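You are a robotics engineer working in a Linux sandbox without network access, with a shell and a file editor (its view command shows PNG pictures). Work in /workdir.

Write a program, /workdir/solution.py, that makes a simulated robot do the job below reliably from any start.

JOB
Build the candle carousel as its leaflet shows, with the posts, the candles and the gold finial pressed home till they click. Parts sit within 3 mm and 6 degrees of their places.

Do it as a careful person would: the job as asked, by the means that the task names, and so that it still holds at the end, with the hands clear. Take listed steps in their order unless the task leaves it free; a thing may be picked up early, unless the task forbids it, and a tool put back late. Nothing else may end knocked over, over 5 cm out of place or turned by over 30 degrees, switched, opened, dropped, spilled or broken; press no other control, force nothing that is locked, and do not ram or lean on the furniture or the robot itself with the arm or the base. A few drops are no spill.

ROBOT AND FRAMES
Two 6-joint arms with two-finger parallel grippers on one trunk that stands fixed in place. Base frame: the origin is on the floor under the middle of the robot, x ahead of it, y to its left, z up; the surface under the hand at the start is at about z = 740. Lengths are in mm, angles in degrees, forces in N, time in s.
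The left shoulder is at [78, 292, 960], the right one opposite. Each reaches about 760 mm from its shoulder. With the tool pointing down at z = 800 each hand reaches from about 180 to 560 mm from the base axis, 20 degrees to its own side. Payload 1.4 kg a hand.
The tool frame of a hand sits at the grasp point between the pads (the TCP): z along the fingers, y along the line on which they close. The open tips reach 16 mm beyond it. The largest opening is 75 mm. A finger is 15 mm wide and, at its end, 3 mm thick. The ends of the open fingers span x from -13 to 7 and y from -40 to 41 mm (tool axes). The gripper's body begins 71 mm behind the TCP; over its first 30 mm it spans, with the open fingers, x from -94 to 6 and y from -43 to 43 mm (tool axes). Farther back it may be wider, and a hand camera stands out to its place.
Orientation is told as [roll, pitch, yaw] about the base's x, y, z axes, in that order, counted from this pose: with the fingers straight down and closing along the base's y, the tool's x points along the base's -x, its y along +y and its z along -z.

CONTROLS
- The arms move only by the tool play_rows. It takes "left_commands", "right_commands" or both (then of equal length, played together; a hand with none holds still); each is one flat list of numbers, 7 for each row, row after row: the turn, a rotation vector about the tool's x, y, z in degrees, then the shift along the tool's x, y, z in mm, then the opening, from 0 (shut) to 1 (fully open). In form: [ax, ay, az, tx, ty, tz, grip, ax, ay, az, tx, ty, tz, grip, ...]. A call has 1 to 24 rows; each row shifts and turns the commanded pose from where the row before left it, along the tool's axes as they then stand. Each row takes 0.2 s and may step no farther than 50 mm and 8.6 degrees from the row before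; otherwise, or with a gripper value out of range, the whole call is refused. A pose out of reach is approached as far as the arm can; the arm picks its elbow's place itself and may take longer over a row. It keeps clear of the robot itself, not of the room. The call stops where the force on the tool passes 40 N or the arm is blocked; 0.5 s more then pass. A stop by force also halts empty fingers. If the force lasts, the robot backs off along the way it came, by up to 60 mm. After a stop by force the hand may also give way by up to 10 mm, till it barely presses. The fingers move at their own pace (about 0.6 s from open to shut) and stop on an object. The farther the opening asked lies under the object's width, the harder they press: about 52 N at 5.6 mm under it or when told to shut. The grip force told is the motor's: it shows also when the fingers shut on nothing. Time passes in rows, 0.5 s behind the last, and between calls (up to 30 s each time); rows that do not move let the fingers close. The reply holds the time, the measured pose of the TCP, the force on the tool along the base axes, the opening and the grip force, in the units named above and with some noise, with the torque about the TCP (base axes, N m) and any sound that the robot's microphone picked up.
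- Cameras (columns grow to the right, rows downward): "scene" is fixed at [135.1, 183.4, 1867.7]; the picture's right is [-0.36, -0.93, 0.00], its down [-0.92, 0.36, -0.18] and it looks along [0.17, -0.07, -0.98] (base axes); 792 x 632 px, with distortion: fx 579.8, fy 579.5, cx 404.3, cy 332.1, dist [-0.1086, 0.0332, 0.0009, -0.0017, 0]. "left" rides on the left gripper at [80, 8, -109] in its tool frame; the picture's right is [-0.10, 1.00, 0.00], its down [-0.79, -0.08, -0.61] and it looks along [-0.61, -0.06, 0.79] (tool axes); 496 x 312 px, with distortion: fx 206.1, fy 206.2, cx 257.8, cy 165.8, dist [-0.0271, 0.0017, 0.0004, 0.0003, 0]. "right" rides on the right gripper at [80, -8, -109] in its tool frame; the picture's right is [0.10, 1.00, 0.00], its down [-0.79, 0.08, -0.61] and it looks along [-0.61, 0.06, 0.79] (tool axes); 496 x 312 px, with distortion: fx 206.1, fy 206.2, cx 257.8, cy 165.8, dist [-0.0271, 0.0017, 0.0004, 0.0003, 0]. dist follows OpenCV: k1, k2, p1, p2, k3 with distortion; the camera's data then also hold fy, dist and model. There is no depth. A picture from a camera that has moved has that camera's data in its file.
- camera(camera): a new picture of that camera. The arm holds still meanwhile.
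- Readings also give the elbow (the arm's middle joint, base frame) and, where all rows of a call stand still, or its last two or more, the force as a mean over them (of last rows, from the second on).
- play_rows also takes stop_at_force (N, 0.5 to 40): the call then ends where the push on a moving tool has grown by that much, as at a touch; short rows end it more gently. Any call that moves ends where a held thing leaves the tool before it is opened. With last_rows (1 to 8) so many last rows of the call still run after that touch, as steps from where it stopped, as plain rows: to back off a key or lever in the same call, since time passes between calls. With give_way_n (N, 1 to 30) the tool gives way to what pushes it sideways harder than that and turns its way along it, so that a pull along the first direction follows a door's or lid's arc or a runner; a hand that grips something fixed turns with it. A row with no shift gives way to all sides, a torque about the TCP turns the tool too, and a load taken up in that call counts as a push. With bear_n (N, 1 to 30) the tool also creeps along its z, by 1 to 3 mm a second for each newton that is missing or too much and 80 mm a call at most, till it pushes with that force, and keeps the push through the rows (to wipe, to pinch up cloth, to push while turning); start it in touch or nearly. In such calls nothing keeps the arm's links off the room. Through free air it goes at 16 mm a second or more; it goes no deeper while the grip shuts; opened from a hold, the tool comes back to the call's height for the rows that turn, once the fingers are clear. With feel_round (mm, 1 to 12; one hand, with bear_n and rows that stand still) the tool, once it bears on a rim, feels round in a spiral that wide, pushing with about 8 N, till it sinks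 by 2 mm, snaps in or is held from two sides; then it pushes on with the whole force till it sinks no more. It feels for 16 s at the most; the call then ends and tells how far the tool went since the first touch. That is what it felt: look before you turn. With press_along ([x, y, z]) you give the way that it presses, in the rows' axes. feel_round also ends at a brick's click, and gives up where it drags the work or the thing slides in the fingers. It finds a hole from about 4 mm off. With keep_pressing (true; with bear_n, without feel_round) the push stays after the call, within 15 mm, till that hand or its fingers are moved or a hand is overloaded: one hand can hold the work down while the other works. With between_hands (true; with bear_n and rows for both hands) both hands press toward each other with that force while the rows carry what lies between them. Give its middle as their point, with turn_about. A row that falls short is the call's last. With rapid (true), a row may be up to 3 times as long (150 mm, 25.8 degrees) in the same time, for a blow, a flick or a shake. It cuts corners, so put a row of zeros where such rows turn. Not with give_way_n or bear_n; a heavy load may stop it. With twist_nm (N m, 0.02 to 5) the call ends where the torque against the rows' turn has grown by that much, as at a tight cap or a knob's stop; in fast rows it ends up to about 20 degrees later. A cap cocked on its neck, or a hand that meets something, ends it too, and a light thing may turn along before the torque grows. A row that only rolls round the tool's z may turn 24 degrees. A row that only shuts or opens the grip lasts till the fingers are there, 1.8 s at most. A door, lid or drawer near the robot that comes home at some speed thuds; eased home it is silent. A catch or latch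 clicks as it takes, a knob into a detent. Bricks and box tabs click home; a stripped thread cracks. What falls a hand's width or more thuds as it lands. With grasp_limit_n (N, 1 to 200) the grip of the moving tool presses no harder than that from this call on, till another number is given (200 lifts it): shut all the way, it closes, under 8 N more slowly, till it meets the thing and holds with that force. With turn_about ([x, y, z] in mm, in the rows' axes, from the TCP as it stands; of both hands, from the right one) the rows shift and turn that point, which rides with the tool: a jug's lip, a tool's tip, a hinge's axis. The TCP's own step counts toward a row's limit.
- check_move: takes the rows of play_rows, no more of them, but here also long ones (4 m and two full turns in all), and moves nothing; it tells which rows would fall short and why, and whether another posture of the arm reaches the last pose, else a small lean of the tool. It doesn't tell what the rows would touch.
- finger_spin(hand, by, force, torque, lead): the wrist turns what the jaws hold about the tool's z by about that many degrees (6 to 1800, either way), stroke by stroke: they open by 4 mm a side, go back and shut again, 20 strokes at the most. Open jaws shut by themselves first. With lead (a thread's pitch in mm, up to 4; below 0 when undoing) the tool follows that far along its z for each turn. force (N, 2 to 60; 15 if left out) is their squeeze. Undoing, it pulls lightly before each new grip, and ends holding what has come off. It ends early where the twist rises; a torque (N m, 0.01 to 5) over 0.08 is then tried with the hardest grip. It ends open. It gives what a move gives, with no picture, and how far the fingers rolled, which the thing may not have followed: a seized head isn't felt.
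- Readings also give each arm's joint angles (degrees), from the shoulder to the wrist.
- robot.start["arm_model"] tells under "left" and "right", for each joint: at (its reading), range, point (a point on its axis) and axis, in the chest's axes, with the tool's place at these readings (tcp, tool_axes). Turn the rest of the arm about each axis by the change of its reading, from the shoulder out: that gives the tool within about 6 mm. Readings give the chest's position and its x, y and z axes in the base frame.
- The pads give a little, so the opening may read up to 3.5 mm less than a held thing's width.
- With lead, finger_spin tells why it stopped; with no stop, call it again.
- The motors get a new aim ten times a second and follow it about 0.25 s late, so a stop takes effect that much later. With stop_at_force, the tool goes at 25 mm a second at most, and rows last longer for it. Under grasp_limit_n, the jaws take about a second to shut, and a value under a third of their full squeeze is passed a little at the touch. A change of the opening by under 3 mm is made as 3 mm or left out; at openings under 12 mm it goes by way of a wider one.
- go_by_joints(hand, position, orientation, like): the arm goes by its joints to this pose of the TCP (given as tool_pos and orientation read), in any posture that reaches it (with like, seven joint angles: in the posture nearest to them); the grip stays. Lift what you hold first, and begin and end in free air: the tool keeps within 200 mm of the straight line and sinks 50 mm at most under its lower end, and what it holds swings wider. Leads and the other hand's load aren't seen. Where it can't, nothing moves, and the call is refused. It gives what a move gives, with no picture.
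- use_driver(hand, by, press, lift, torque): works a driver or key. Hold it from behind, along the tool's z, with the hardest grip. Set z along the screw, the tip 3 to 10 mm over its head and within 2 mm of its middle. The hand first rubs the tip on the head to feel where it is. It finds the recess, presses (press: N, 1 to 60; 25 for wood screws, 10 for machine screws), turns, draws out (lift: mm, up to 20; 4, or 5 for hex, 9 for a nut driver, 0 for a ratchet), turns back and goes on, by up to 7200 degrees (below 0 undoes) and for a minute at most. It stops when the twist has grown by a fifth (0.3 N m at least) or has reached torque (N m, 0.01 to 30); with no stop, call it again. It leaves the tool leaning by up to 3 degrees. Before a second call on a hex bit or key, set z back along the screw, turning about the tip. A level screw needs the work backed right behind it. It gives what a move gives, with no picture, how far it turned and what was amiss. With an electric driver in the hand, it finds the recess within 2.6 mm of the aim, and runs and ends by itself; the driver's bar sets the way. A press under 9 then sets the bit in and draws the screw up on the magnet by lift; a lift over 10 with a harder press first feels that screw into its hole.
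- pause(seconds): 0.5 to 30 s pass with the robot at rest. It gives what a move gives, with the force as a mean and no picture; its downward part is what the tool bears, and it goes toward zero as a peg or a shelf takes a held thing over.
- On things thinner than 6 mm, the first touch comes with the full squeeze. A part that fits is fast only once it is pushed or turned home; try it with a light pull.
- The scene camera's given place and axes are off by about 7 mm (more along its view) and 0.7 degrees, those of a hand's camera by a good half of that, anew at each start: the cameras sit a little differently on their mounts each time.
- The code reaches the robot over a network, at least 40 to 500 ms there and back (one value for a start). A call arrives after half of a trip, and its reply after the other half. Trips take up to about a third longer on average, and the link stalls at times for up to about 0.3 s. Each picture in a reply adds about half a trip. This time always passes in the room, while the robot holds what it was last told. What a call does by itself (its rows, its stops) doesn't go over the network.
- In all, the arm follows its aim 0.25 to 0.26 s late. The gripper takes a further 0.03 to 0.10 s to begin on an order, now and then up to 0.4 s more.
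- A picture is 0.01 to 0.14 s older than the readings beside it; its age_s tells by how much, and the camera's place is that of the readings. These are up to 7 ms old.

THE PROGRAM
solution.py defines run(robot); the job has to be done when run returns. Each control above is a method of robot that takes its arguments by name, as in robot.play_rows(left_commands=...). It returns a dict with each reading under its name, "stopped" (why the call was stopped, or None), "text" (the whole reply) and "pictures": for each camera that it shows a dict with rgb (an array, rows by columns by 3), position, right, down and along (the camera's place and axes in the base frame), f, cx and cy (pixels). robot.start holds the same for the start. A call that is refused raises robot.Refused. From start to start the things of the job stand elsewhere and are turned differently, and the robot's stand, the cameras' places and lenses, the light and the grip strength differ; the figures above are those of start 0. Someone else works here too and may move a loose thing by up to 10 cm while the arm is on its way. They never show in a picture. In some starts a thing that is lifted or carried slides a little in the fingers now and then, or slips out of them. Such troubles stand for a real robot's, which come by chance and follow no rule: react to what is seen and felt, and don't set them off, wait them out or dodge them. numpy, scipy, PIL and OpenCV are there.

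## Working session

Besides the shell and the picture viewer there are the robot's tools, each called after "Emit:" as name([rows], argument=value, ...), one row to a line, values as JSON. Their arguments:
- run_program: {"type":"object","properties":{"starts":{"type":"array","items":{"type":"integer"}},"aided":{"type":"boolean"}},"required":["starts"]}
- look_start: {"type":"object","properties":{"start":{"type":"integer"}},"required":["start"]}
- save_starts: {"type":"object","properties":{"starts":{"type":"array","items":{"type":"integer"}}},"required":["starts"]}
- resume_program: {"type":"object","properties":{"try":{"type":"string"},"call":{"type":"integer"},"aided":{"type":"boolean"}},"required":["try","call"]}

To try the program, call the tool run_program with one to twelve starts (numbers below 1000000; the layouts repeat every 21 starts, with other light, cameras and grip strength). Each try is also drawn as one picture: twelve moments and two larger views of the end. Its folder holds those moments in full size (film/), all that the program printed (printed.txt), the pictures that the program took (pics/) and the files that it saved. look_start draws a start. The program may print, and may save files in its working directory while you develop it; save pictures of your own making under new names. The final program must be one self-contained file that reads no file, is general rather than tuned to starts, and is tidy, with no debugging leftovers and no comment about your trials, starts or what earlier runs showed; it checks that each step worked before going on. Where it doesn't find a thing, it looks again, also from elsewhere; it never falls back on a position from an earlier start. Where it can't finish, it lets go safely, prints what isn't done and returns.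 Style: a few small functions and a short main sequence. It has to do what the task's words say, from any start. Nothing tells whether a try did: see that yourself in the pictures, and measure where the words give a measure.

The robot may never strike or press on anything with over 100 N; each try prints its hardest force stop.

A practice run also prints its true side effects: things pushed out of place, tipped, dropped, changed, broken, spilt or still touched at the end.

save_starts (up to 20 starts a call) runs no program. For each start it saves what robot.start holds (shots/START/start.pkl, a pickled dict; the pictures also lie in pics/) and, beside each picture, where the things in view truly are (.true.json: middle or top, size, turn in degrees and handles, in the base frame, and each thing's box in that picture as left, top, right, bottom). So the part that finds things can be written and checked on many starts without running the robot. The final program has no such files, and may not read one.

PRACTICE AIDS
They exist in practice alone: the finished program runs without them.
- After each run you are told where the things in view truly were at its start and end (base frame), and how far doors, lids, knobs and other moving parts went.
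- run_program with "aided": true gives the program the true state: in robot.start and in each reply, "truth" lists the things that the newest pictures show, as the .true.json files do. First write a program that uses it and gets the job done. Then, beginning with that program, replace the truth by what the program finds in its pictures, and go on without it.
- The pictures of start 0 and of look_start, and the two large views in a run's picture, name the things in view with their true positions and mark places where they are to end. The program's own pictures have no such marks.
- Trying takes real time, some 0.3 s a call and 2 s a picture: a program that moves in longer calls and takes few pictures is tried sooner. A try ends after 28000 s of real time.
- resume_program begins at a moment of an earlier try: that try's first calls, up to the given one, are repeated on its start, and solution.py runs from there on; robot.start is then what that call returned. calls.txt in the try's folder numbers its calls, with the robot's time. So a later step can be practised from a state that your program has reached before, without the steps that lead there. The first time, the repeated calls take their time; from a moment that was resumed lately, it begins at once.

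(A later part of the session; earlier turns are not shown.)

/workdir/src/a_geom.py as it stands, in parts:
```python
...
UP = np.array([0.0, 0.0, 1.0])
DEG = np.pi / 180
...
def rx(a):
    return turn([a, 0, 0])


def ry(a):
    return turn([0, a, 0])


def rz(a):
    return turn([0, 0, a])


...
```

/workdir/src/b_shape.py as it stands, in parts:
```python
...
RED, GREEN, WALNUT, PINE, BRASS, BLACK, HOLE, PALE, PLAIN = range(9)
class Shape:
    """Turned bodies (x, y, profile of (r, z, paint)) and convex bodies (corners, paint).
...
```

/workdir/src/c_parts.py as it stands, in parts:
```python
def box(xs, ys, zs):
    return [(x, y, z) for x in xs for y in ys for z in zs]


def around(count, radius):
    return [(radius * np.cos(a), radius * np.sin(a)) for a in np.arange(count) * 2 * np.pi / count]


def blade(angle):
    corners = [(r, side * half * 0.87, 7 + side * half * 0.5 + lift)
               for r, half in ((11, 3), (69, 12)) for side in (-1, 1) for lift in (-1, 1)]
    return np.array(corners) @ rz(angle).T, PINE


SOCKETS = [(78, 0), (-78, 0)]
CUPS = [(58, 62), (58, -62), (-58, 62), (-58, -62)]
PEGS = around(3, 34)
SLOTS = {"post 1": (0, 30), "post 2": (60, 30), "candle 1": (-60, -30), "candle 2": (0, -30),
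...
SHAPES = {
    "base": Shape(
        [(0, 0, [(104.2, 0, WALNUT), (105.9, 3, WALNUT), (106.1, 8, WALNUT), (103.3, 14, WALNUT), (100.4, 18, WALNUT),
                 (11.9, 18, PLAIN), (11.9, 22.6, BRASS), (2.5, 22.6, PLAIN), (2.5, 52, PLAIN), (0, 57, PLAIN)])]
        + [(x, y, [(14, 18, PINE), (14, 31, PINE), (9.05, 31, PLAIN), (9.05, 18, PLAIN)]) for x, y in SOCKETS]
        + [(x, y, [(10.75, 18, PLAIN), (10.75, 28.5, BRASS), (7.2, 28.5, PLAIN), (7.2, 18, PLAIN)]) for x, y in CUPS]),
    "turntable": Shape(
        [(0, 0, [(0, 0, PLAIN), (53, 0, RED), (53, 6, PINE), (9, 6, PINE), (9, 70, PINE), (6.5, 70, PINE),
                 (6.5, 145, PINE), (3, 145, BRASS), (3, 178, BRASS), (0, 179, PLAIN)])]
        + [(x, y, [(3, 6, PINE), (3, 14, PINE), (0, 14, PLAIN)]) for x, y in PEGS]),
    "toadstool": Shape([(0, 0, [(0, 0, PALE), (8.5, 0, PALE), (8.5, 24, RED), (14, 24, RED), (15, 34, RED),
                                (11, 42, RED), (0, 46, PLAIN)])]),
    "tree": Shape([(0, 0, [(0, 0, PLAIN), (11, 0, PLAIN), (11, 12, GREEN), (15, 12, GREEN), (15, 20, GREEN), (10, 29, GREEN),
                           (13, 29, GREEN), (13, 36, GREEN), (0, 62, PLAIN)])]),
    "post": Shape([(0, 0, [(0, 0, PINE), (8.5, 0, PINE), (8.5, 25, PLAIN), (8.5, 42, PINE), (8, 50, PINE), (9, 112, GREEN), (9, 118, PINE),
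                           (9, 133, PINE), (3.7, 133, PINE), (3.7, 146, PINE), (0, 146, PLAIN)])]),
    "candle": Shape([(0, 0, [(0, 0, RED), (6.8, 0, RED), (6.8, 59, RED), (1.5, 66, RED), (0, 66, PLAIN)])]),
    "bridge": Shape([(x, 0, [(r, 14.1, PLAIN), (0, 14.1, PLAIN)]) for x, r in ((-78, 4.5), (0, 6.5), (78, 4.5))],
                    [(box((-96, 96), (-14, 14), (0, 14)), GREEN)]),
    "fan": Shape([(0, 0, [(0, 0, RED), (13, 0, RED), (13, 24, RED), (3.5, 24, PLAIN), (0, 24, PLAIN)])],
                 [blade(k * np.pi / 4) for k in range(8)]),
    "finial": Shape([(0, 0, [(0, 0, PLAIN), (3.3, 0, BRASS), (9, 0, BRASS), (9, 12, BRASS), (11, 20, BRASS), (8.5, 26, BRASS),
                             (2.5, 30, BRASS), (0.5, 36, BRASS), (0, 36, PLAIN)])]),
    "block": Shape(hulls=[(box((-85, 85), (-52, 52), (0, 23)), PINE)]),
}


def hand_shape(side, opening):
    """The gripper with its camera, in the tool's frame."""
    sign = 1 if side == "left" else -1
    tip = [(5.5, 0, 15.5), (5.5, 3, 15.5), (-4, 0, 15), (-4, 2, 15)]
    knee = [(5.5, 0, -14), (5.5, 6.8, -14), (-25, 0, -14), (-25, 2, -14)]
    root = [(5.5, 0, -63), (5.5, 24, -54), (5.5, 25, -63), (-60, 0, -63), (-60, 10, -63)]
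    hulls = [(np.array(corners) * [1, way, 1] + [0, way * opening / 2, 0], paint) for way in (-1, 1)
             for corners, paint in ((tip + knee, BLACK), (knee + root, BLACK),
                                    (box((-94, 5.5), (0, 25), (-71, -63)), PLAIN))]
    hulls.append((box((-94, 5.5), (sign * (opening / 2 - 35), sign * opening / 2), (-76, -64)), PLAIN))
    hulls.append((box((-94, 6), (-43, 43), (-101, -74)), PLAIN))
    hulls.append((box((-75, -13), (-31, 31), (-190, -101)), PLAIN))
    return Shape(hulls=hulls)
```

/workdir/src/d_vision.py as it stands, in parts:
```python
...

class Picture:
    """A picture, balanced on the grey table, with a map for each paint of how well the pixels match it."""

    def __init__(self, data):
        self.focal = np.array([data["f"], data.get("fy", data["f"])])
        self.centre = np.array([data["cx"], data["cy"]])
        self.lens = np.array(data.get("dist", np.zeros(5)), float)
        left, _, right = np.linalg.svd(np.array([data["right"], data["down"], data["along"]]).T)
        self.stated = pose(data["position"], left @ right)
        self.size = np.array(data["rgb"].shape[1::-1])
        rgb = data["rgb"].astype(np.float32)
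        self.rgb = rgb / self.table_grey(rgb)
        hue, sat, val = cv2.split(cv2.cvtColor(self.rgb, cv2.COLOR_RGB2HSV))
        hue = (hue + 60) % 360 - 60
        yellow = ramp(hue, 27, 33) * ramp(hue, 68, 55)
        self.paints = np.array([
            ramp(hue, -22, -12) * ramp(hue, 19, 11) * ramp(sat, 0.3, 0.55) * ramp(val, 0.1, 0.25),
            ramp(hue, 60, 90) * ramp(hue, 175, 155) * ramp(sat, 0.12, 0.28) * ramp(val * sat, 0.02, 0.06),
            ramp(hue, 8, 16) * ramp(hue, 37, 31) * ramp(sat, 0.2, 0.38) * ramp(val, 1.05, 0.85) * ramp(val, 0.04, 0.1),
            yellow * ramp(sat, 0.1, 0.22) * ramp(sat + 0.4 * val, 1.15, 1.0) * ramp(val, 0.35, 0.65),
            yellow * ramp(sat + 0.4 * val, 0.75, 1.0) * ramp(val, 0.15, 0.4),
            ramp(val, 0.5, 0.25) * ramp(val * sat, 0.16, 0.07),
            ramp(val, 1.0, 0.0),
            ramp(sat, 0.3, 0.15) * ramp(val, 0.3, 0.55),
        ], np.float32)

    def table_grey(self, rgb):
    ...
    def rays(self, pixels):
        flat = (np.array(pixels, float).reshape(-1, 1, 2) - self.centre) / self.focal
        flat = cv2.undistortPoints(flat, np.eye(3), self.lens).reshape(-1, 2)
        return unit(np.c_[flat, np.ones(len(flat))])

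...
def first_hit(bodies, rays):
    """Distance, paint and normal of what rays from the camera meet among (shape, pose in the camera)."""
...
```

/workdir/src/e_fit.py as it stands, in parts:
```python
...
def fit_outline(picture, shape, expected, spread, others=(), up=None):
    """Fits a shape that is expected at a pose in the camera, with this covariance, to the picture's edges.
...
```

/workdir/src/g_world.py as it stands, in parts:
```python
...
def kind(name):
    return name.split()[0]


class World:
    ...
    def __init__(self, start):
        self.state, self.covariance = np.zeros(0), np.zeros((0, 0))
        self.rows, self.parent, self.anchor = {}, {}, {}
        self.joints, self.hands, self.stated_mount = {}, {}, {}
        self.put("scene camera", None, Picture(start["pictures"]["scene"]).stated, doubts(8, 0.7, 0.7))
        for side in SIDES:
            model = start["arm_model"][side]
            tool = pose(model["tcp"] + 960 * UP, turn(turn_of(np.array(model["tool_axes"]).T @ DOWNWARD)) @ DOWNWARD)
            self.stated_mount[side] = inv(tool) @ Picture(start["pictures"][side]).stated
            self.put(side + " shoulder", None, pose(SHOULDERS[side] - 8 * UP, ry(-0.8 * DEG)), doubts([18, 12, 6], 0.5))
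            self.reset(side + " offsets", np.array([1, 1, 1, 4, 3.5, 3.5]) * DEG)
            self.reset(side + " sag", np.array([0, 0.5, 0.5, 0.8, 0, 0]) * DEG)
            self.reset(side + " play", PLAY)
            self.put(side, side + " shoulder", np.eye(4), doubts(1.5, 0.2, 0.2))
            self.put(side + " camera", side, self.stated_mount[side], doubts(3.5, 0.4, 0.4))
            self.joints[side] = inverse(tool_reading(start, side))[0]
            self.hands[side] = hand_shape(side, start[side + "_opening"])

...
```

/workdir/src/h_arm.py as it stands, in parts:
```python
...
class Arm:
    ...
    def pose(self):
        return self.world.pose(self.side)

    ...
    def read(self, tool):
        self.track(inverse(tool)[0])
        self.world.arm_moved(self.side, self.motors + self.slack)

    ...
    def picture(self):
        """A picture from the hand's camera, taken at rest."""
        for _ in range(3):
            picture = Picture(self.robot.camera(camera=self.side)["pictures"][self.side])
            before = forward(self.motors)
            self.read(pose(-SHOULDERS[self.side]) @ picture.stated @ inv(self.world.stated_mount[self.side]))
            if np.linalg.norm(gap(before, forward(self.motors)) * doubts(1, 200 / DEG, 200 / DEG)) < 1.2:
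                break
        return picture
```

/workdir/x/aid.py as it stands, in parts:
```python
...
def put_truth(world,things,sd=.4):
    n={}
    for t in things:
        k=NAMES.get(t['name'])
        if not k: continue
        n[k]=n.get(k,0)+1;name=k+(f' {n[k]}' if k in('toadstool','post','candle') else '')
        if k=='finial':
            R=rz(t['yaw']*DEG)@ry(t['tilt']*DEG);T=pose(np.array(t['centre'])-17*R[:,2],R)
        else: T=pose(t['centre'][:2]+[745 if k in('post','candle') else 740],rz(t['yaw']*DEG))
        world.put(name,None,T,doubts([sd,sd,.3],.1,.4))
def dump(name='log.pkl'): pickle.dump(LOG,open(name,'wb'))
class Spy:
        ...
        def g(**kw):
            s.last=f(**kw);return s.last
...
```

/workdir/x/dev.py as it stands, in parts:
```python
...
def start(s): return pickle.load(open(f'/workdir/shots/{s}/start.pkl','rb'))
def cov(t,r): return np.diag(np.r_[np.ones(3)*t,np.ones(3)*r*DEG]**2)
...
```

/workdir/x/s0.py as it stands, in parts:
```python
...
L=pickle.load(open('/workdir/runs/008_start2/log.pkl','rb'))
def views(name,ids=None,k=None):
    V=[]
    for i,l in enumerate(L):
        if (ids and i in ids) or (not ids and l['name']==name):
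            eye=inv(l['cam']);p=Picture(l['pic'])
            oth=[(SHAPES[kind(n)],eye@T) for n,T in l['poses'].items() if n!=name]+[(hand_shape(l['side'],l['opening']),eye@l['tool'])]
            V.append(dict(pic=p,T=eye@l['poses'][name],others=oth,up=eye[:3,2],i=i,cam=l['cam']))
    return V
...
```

View /workdir/v/a.png

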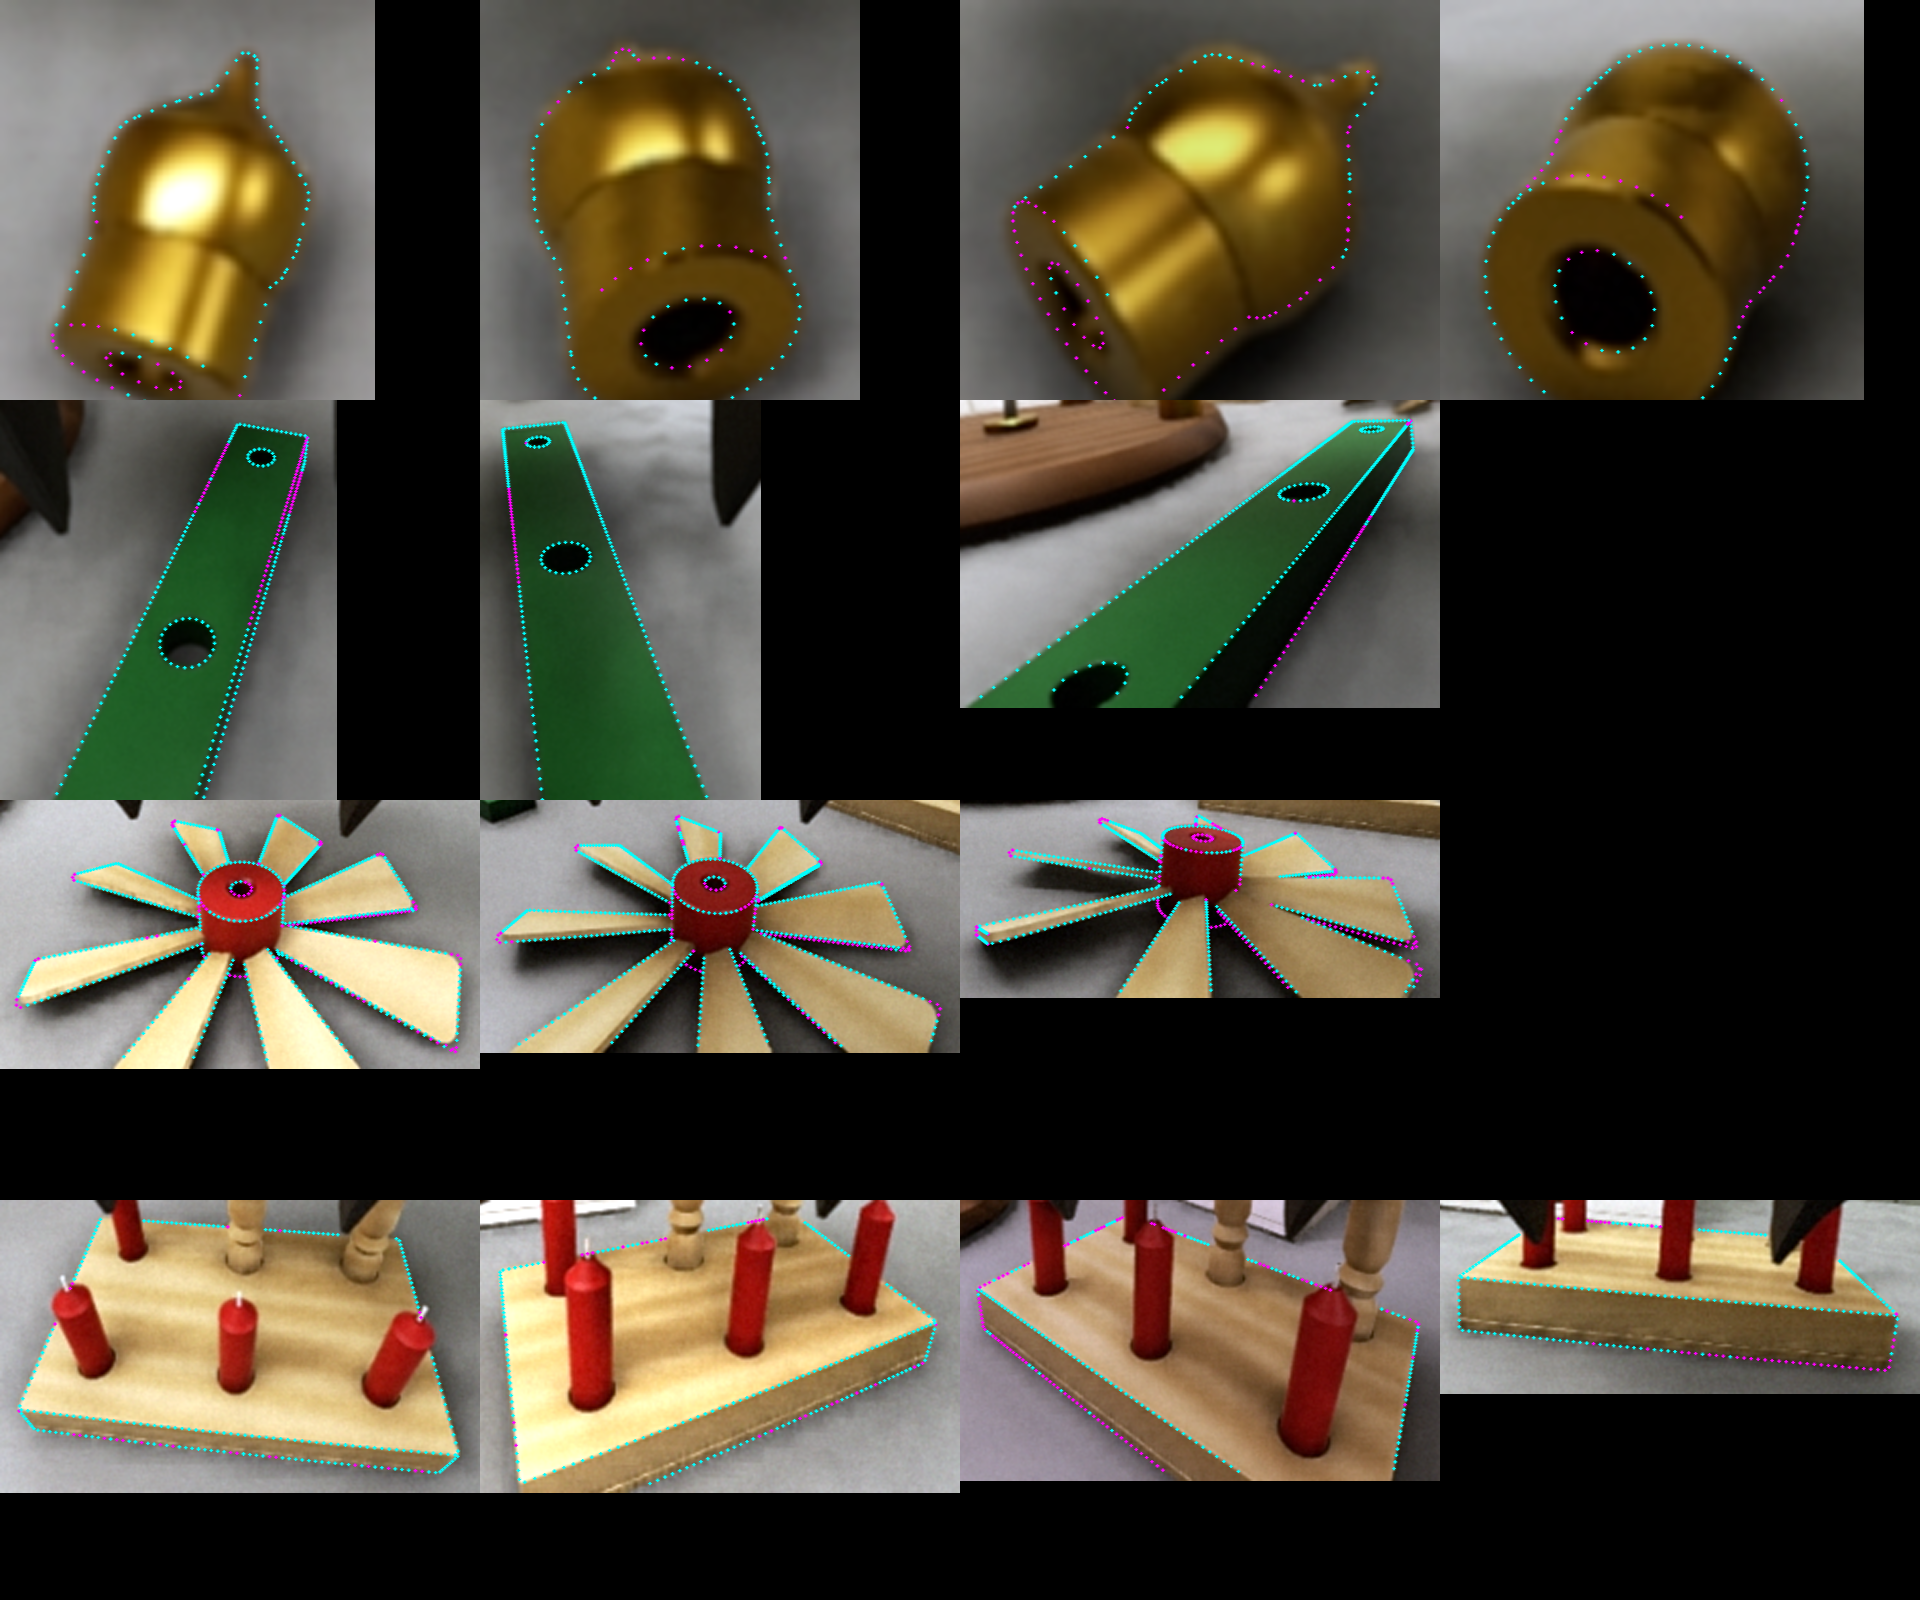

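```bash
cd /workdir && python3 - <<'E'
p='/workdir/src/c_parts.py';s=open(p).read()
a=s.index('def blade');b=s.index('SOCKETS =')
s=s[:a]+'''def blade(angle):
    corners = [(r, side * half, face) for r, half in ((11, 3.6), (68, 12.6)) for side in (-1, 1) for face in (-1, 1)]
    return (corners @ rx(24 * DEG).T + 8.2 * UP) @ rz(angle).T, PINE


'''+s[b:]
s=s.replace('PEGS = around(3, 34)','PEGS = around(3, 33.2)')
a=s.index('    "turntable": Shape(');b=s.index('def hand_shape')
s=s[:a]+'''    "turntable": Shape(
        [(0, 0, [(0, 0, PLAIN), (53.3, 0, RED), (53.3, 6, PINE), (8.8, 6, PINE), (8.8, 72.6, PINE), (5.9, 72.6, PINE),
                 (5.9, 145, PINE), (3.2, 145, BRASS), (3.2, 177, BRASS), (2.2, 178.3, BRASS), (0, 178.3, PLAIN)])]
        + [(x, y, [(2.6, 6, PINE), (2.6, 15.2, PLAIN), (0, 16.5, PLAIN)]) for x, y in PEGS]),
    "toadstool": Shape([(0, 0, [(0, 0, PLAIN), (9.45, 0, PALE), (9.45, 26.2, RED), (15.5, 26.2, RED), (15.5, 35.5, RED),
                                (11.5, 42.9, RED), (3.6, 46, RED), (0, 46, PLAIN)])]),
    "tree": Shape([(0, 0, [(0, 0, PLAIN), (9.45, 0, WALNUT), (9.45, 12.9, GREEN), (15.5, 12.9, GREEN), (15.5, 23.5, GREEN),
                           (9.1, 30.3, GREEN), (13, 30.3, GREEN), (13, 39.8, GREEN), (6.2, 46.6, GREEN),
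                           (9.1, 46.6, GREEN), (1.1, 62, GREEN), (0, 62, PLAIN)])]),
    "post": Shape([(0, 0, [(0, 0, PLAIN), (9, 0, PINE), (9, 28.9, PINE), (6.4, 34.4, PINE), (9.1, 40.5, PINE),
                           (6.5, 46.7, PINE), (9, 53, PINE), (9, 109.9, GREEN), (9, 115.8, PINE), (9, 130, PINE),
                           (4, 130, PINE), (4, 145, PINE), (3, 146, PINE), (0, 146, PLAIN)])]),
    "candle": Shape([(0, 0, [(0, 0, RED), (6.95, 0, RED), (6.95, 59.4, RED), (1.9, 66, PLAIN), (0, 66, PLAIN)])]),
    "bridge": Shape([(x, 0, [(r, 13.6, HOLE), (0, 13.6, PLAIN)]) for x, r in ((-78, 4.8), (0, 7), (78, 4.8))],
                    [(box((-96, 96), (-14, 14), (0, 13.5)), GREEN)]),
    "fan": Shape([(0, 0, [(0, 0, RED), (14.4, 0, RED), (14.4, 24, RED), (3.6, 24, PLAIN), (3.6, 5, PLAIN)])],
                 [blade(k * np.pi / 4) for k in range(8)]),
    "finial": Shape([(0, 0, [(0, 10, PLAIN), (3.7, 10, PLAIN), (3.7, 0, BRASS), (9.2, 0, BRASS), (9.2, 12, BRASS),
                             (10.2, 13, BRASS), (10.8, 15.7, BRASS), (10.6, 20.6, BRASS), (7.1, 24.4, BRASS),
                             (2.5, 28.7, BRASS), (1, 34.2, BRASS), (0, 34.2, PLAIN)])]),
    "block": Shape(hulls=[(box((-85, 85), (-51.8, 51.8), (0, 22.8)), PINE)]),
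}


'''+s[b:]
open(p,'w').write(s)
p='/workdir/x/aid.py';s=open(p).read()
s=s.replace("ry(t['tilt']*DEG);T=pose(np.array(t['centre'])-17*R[:,2],R)","ry(-t['tilt']*DEG);T=pose(np.array(t['centre'])-17*R[:,2],R)").replace("rz(t['yaw']*DEG))\n","rz((t['yaw']+30*(k=='turntable'))*DEG))\n")
open(p,'w').write(s)
E
cd x; cat > s6.py <<'E'
from s0 import *
R=rz(166*DEG)@ry(-84*DEG);S={}
for i,l in enumerate(L[1:],1):
    l['poses']['finial']=pose(np.array([311,339,749])-17*R[:,2],R);l['poses']['turntable']=l['poses']['turntable']@pose([0,0,0],rz(30*DEG))
    v=views(l['name'],[i])[0];p=v['pic'];sh=SHAPES[kind(l['name'])]
    u=np.mgrid[2:494:2,2:310:2].reshape(2,-1).T;r=p.rays(u);raw=l['pic']['rgb'].astype(np.float32)
    far,pt,n=first_hit(v['others']+[(sh,v['T'])],r);w=r@l['cam'][:3,:3].T;P=l['cam'][:3,3]+w*((740-l['cam'][2,3])/w[:,2:])
    tb=(pt<0)&(w[:,2]<0)&(P[:,0]>190)&(P[:,0]<610)&(abs(P[:,1])<550);c=raw[u[tb,1],u[tb,0]]
    c=np.median(c,0) if len(c) else np.ones(3);g=p.table_grey(raw)
    print(i,l['side'],tb.sum(),c.round(),(c/c[1]).round(2),'used',g.round(),(g/g[1]).round(2),'mean',raw.mean().round())
E
python3 s6.py
```

```text
1 left 13341 [157. 147. 132.] [1.07 1.   0.9 ] used [163. 154. 139.] [1.06 1.   0.9 ] mean 116.0
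2 left 9447 [158. 149. 135.] [1.06 1.   0.91] used [169. 160. 145.] [1.06 1.   0.91] mean 115.0
3 left 4488 [173. 163. 148.] [1.06 1.   0.91] used [171. 161. 145.] [1.06 1.   0.9 ] mean 129.0
4 left 6803 [160. 151. 136.] [1.06 1.   0.9 ] used [170. 161. 146.] [1.06 1.   0.91] mean 119.0
5 left 7206 [180. 171. 155.] [1.05 1.   0.91] used [184. 175. 159.] [1.05 1.   0.91] mean 132.0
6 left 3143 [155. 146. 129.] [1.06 1.   0.88] used [159. 150. 133.] [1.06 1.   0.89] mean 134.0
7 left 3662 [176. 167. 150.] [1.05 1.   0.9 ] used [184. 175. 158.] [1.05 1.   0.9 ] mean 139.0
8 left 64 [151. 140. 126.] [1.07 1.   0.89] used [211. 200. 176.] [1.05 1.   0.88] mean 153.0
9 left 1990 [164. 154. 139.] [1.06 1.   0.9 ] used [166. 156. 140.] [1.06 1.   0.9 ] mean 128.0
10 left 20438 [160. 152. 137.] [1.05 1.   0.9 ] used [158. 150. 135.] [1.05 1.   0.9 ] mean 126.0
11 left 17252 [163. 154. 140.] [1.06 1.   0.91] used [176. 167. 150.] [1.05 1.   0.9 ] mean 133.0
12 left 15152 [146. 139. 124.] [1.05 1.   0.89] used [157. 149. 134.] [1.05 1.   0.9 ] mean 122.0
13 left 11235 [156. 148. 132.] [1.05 1.   0.89] used [175. 166. 149.] [1.05 1.   0.9 ] mean 134.0
14 left 21013 [166. 157. 142.] [1.06 1.   0.9 ] used [174. 164. 147.] [1.06 1.   0.9 ] mean 118.0
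15 left 14999 [168. 159. 144.] [1.06 1.   0.91] used [181. 174. 156.] [1.04 1.   0.9 ] mean 119.0
16 left 13281 [153. 145. 130.] [1.06 1.   0.9 ] used [186. 178. 162.] [1.05 1.   0.91] mean 108.0
17 left 8934 [140. 132. 118.] [1.06 1.   0.89] used [166. 157. 141.] [1.06 1.   0.9 ] mean 116.0
18 left 6415 [159. 150. 133.] [1.06 1.   0.89] used [196. 186. 170.] [1.05 1.   0.91] mean 124.0
19 left 22167 [154. 145. 131.] [1.06 1.   0.9 ] used [165. 157. 142.] [1.05 1.   0.9 ] mean 118.0
20 left 20160 [140. 132. 119.] [1.06 1.   0.9 ] used [165. 156. 140.] [1.06 1.   0.9 ] mean 112.0
21 left 19286 [162. 153. 138.] [1.06 1.   0.9 ] used [195. 185. 168.] [1.05 1.   0.91] mean 131.0
22 left 14524 [144. 136. 120.] [1.06 1.   0.88] used [185. 176. 159.] [1.05 1.   0.9 ] mean 127.0
23 left 15878 [128. 117. 104.] [1.09 1.   0.89] used [158. 148. 133.] [1.07 1.   0.9 ] mean 89.0
24 left 13163 [133. 116. 101.] [1.15 1.   0.87] used [158. 148. 134.] [1.07 1.   0.91] mean 74.0
25 left 10104 [117. 100.  82.] [1.17 1.   0.82] used [154. 145. 129.] [1.06 1.   0.89] mean 98.0
26 right 15248 [151. 142. 127.] [1.06 1.   0.89] used [155. 147. 132.] [1.05 1.   0.9 ] mean 118.0
27 right 14030 [154. 144. 126.] [1.07 1.   0.88] used [160. 152. 136.] [1.05 1.   0.89] mean 105.0
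28 right 10148 [155. 146. 130.] [1.06 1.   0.89] used [165. 157. 139.] [1.05 1.   0.89] mean 112.0
29 right 6933 [133. 125. 111.] [1.06 1.   0.89] used [150. 142. 127.] [1.06 1.   0.89] mean 106.0
30 right 8201 [134. 127. 113.] [1.06 1.   0.89] used [130. 123. 110.] [1.06 1.   0.89] mean 112.0
31 right 5723 [183. 174. 157.] [1.05 1.   0.9 ] used [190. 192. 159.] [0.99 1.   0.83] mean 116.0
32 right 11574 [121. 114. 100.] [1.06 1.   0.88] used [143. 134. 120.] [1.07 1.   0.9 ] mean 105.0
33 right 5750 [136. 127. 112.] [1.07 1.   0.88] used [158. 151. 131.] [1.05 1.   0.87] mean 112.0
34 right 3974 [135. 128. 114.] [1.05 1.   0.89] used [132. 125. 111.] [1.06 1.   0.89] mean 110.0
35 right 5779 [184. 175. 160.] [1.05 1.   0.91] used [185. 178. 162.] [1.04 1.   0.91] mean 118.0
36 right 1949 [160. 151. 136.] [1.06 1.   0.9 ] used [158. 148. 134.] [1.07 1.   0.9 ] mean 114.0
37 right 1009 [165. 157. 142.] [1.05 1.   0.9 ] used [176. 173. 152.] [1.02 1.   0.88] mean 114.0
38 right 0 [1. 1. 1.] [1. 1. 1.] used [188. 181. 156.] [1.04 1.   0.86] mean 131.0
39 right 2604 [164. 155. 140.] [1.06 1.   0.9 ] used [168. 162. 144.] [1.04 1.   0.89] mean 106.0
40 right 176 [127. 120. 105.] [1.06 1.   0.88] used [167. 162. 138.] [1.03 1.   0.85] mean 111.0
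41 right 7852 [135. 128. 113.] [1.05 1.   0.88] used [137. 130. 115.] [1.05 1.   0.88] mean 112.0
42 right 8776 [175. 167. 153.] [1.05 1.   0.92] used [173. 166. 146.] [1.04 1.   0.88] mean 102.0
43 right 3042 [159. 150. 136.] [1.06 1.   0.91] used [167. 157. 142.] [1.06 1.   0.9 ] mean 110.0
44 right 2487 [163. 156. 142.] [1.04 1.   0.91] used [168. 167. 141.] [1.   1.   0.84] mean 103.0
```

```bash
cd /workdir && python3 - <<'E'
p='/workdir/src/d_vision.py';s=open(p).read()
s=s.replace('''    """A picture, balanced on the grey table, with a map for each paint of how well the pixels match it."""

    def __init__(self, data):''','''    """A picture, balanced on the grey table, with a map for each paint of how well the pixels match it.

    tints holds the table's colour in this camera's earlier pictures."""

    def __init__(self, data, tints):''')
s=s.replace('''        self.rgb = rgb / self.table_grey(rgb)
''','''        grey = self.table_grey(rgb)
        tints.append(grey / grey[1])
        self.rgb = rgb / np.float32(grey[1] * np.median(tints, axis=0))
''')
s=s.replace('''        left, _, right = np.linalg.svd(np.array([data["right"], data["down"], data["along"]]).T)
        self.stated = pose(data["position"], left @ right)
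''','''        self.stated = stated_pose(data)
''')
s=s.replace('''class Picture:''','''def stated_pose(data):
    left, _, right = np.linalg.svd(np.array([data["right"], data["down"], data["along"]]).T)
    return pose(data["position"], left @ right)


class Picture:''')
open(p,'w').write(s)
p='/workdir/src/g_world.py';s=open(p).read()
s=s.replace('Picture(start["pictures"]["scene"]).stated','stated_pose(start["pictures"]["scene"])').replace('Picture(start["pictures"][side]).stated','stated_pose(start["pictures"][side])')
s=s.replace('''        self.joints, self.hands, self.stated_mount = {}, {}, {}
''','''        self.joints, self.hands, self.stated_mount = {}, {}, {}
        self.tints = {camera: [] for camera in start["pictures"]}
        for camera, data in start["pictures"].items():
            Picture(data, self.tints[camera])
''')
open(p,'w').write(s)
p='/workdir/src/h_arm.py';s=open(p).read()
s=s.replace('''["pictures"][self.side])''','''["pictures"][self.side], self.world.tints[self.side])''')
open(p,'w').write(s)
p='/workdir/x/s0.py';s=open(p).read()
s=s.replace("Picture(l['pic'])","Picture(l['pic'],[np.array([1.06,1,.9])]*3)").replace("def views(","R_=rz(166*DEG)@ry(-84*DEG)\nfor l in L[1:]: l['poses']['finial']=pose(np.array([311,339,749])-17*R_[:,2],R_);l['poses']['turntable']=l['poses']['turntable']@pose([0,0,0],rz(30*DEG))\ndef views(")
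open(p,'w').write(s)
E
cd x; cat > s7.py <<'E'
from s0 import *
S={};sh_=[]
for i,l in enumerate(L[1:],1):
    v=views(l['name'],[i])[0];p=v['pic'];sh=SHAPES[kind(l['name'])]
    r=fit_outline(p,sh,v['T'],cov(5,1),v['others'],v['up']);v['T']=r[0];sh_.append((l['name'],round(r[3],2)))
    u=np.mgrid[0:312,0:496].reshape(2,-1).T[:,::-1];r=p.rays(u)
    far,pt,n=first_hit([(sh,v['T'])],r);f2,p2,_=first_hit(v['others'],r);pt[f2<far]=-1;pt=pt.reshape(312,496)
    hsv=cv2.cvtColor(p.rgb,cv2.COLOR_RGB2HSV);hsv[...,0]=(hsv[...,0]+60)%360-60
    for k in range(8):
        m=cv2.erode((pt==k).astype(np.uint8),np.ones((3,3)))>0
        if m.any(): S.setdefault((kind(l['name']),k),[]).append(np.c_[hsv[m],p.paints[k][m]])
    w=r@l['cam'][:3,:3].T;P=l['cam'][:3,3]+w*((740-l['cam'][2,3])/w[:,2:])
    tb=(far>1e5)&(p2<0)&(w[:,2]<0)&(P[:,0]>200)&(P[:,0]<590)&(abs(P[:,1])<550);m=cv2.erode(tb.reshape(312,496).astype(np.uint8),np.ones((15,15)))>0
    S.setdefault(('table',0),[]).append(np.c_[hsv[m],p.paints[3][m]])
print(sh_)
for k,v in S.items():
    v=np.vstack(v)
    for lo,hi in((0,.15),(.15,.35),(.35,.7),(.7,9)):
        w=v[(v[:,2]>=lo)&(v[:,2]<hi)]
        if len(w)>100: print(k,'val',lo,len(w),'hue',np.percentile(w[:,0],[3,50,97]).round(),'sat',np.percentile(w[:,1],[3,50,97]),'match %.2f'%w[:,3].mean())
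E
python3 s7.py
```

```text
[('base', np.float64(0.84)), ('base', np.float64(0.82)), ('turntable', np.float64(0.75)), ('turntable', np.float64(0.71)), ('turntable', np.float64(0.74)), ('turntable', np.float64(0.8)), ('turntable', np.float64(0.88)), ('turntable', np.float64(0.83)), ('turntable', np.float64(0.8)), ('toadstool 1', np.float64(0.78)), ('toadstool 1', np.float64(0.75)), ('toadstool 1', np.float64(0.9)), ('toadstool 1', np.float64(0.82)), ('tree', np.float64(0.86)), ('tree', np.float64(0.8)), ('tree', np.float64(0.86)), ('tree', np.float64(0.78)), ('tree', np.float64(0.83)), ('finial', np.float64(0.67)), ('finial', np.float64(0.78)), ('finial', np.float64(0.38)), ('finial', np.float64(0.7)), ('bridge', np.float64(0.73)), ('bridge', np.float64(0.87)), ('bridge', np.float64(0.88)), ('fan', np.float64(0.88)), ('fan', np.float64(0.86)), ('fan', np.float64(0.77)), ('block', np.float64(0.88)), ('block', np.float64(0.9)), ('block', np.float64(0.9)), ('block', np.float64(0.84)), ('block', np.float64(0.89)), ('post 1', np.float64(0.65)), ('post 1', np.float64(0.74)), ('post 1', np.float64(0.55)), ('post 1', np.float64(0.72)), ('post 1', np.float64(0.78)), ('post 1', np.float64(0.75)), ('post 1', np.float64(0.61)), ('candle 1', np.float64(0.94)), ('candle 1', np.float64(0.96)), ('candle 1', np.float64(0.94)), ('candle 1', np.float64(0.95))]
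('base', 2) val 0.15 1250 hue [23. 26. 28.] sat [0.7  0.79 0.87] match 1.00
('base', 2) val 0.35 20464 hue [24. 26. 28.] sat [0.6  0.69 0.78] match 1.00
('base', 2) val 0.7 1393 hue [25. 26. 27.] sat [0.57 0.62 0.67] match 1.00
('base', 3) val 0.35 167 hue [32. 34. 37.] sat [0.53 0.62 0.77] match 0.71
('base', 3) val 0.7 439 hue [34. 39. 44.] sat [0.28 0.45 0.6 ] match 1.00
('base', 4) val 0.7 106 hue [38. 40. 46.] sat [0.56 0.79 0.87] match 1.00
('table', 0) val 0 2364 hue [-16.  43. 277.] sat [0.15 0.33 1.  ] match 0.00
('table', 0) val 0.15 4096 hue [17. 41. 63.] sat [0.06 0.13 0.43] match 0.00
('table', 0) val 0.35 148832 hue [ 20.  51. 104.] sat [0.01 0.04 0.44] match 0.03
('table', 0) val 0.7 1134964 hue [-10. 199. 268.] sat [0.   0.02 0.05] match 0.01
('turntable', 3) val 0.35 1739 hue [33. 35. 38.] sat [0.45 0.58 0.76] match 0.77
('turntable', 3) val 0.7 39079 hue [35. 41. 44.] sat [0.27 0.42 0.56] match 1.00
('turntable', 4) val 0.15 540 hue [31. 36. 39.] sat [0.78 0.98 1.  ] match 0.59
('turntable', 4) val 0.35 1627 hue [33. 38. 41.] sat [0.67 0.9  1.  ] match 0.92
('turntable', 4) val 0.7 190 hue [35. 40. 56.] sat [0.34 0.75 0.89] match 0.89
('turntable', 0) val 0.35 105 hue [ 8. 15. 21.] sat [0.69 0.81 0.95] match 0.51
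('toadstool', 0) val 0.35 3416 hue [1. 2. 5.] sat [0.69 0.88 0.91] match 1.00
('toadstool', 0) val 0.7 10418 hue [-1.  2.  6.] sat [0.13 0.83 0.89] match 0.93
('toadstool', 7) val 0.35 749 hue [17. 36. 44.] sat [0.08 0.13 0.23] match 0.91
('toadstool', 7) val 0.7 4141 hue [27. 37. 43.] sat [0.05 0.1  0.14] match 1.00
('tree', 1) val 0 432 hue [106. 119. 125.] sat [0.57 0.81 1.  ] match 0.91
('tree', 1) val 0.15 15484 hue [114. 124. 127.] sat [0.43 0.64 0.74] match 1.00
('tree', 1) val 0.35 18558 hue [119. 125. 129.] sat [0.31 0.55 0.67] match 1.00
('tree', 1) val 0.7 1502 hue [121. 124. 127.] sat [0.18 0.31 0.5 ] match 0.85
('finial', 4) val 0.15 627 hue [34. 38. 40.] sat [0.65 0.93 1.  ] match 0.58
('finial', 4) val 0.35 5189 hue [37. 40. 42.] sat [0.66 0.91 1.  ] match 0.95
('finial', 4) val 0.7 1913 hue [40. 43. 64.] sat [0.27 0.77 0.92] match 0.94
('bridge', 1) val 0 1901 hue [ 86. 110. 130.] sat [0.4  0.56 1.  ] match 0.41
('bridge', 1) val 0.15 1566 hue [107. 116. 122.] sat [0.28 0.52 0.7 ] match 1.00
('bridge', 1) val 0.35 19354 hue [112. 124. 127.] sat [0.44 0.61 0.69] match 1.00
('bridge', 1) val 0.7 149 hue [115. 118. 121.] sat [0.38 0.41 0.43] match 1.00
('bridge', 6) val 0 1055 hue [ 72. 120. 142.] sat [0.15 0.81 1.  ] match 0.95
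('bridge', 6) val 0.15 110 hue [ 19.  71. 108.] sat [0.03 0.08 0.27] match 0.78
('fan', 0) val 0 189 hue [-8.  0. 87.] sat [0. 1. 1.] match 0.03
('fan', 0) val 0.15 232 hue [-3.  2. 13.] sat [0.75 1.   1.  ] match 0.88
('fan', 0) val 0.35 2140 hue [ 0.  3. 11.] sat [0.82 0.94 1.  ] match 1.00
('fan', 0) val 0.7 2869 hue [2. 4. 8.] sat [0.65 0.84 0.93] match 1.00
('fan', 3) val 0.35 837 hue [29. 35. 42.] sat [0.19 0.55 0.66] match 0.74
('fan', 3) val 0.7 30146 hue [35. 41. 46.] sat [0.23 0.38 0.52] match 1.00
('block', 3) val 0.35 9260 hue [33. 36. 39.] sat [0.45 0.55 0.66] match 0.83
('block', 3) val 0.7 53845 hue [34. 39. 44.] sat [0.28 0.45 0.57] match 0.97
('post', 1) val 0 494 hue [ 63. 106. 130.] sat [0.56 0.91 1.  ] match 0.68
('post', 1) val 0.15 1108 hue [ 87. 116. 123.] sat [0.6  0.69 0.9 ] match 0.99
('post', 1) val 0.35 127 hue [ 91. 113. 120.] sat [0.54 0.65 0.81] match 1.00
('post', 3) val 0 442 hue [ 0. 27. 45.] sat [0.63 1.   1.  ] match 0.00
('post', 3) val 0.15 1589 hue [28. 35. 41.] sat [0.6  0.74 0.96] match 0.00
('post', 3) val 0.35 6299 hue [32. 35. 38.] sat [0.5  0.61 0.76] match 0.67
('post', 3) val 0.7 15341 hue [32. 37. 41.] sat [0.39 0.5  0.63] match 0.97
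('candle', 0) val 0.35 5741 hue [0. 2. 6.] sat [0.84 0.94 1.  ] match 1.00
('candle', 0) val 0.7 2391 hue [1. 3. 7.] sat [0.76 0.92 0.96] match 1.00
```

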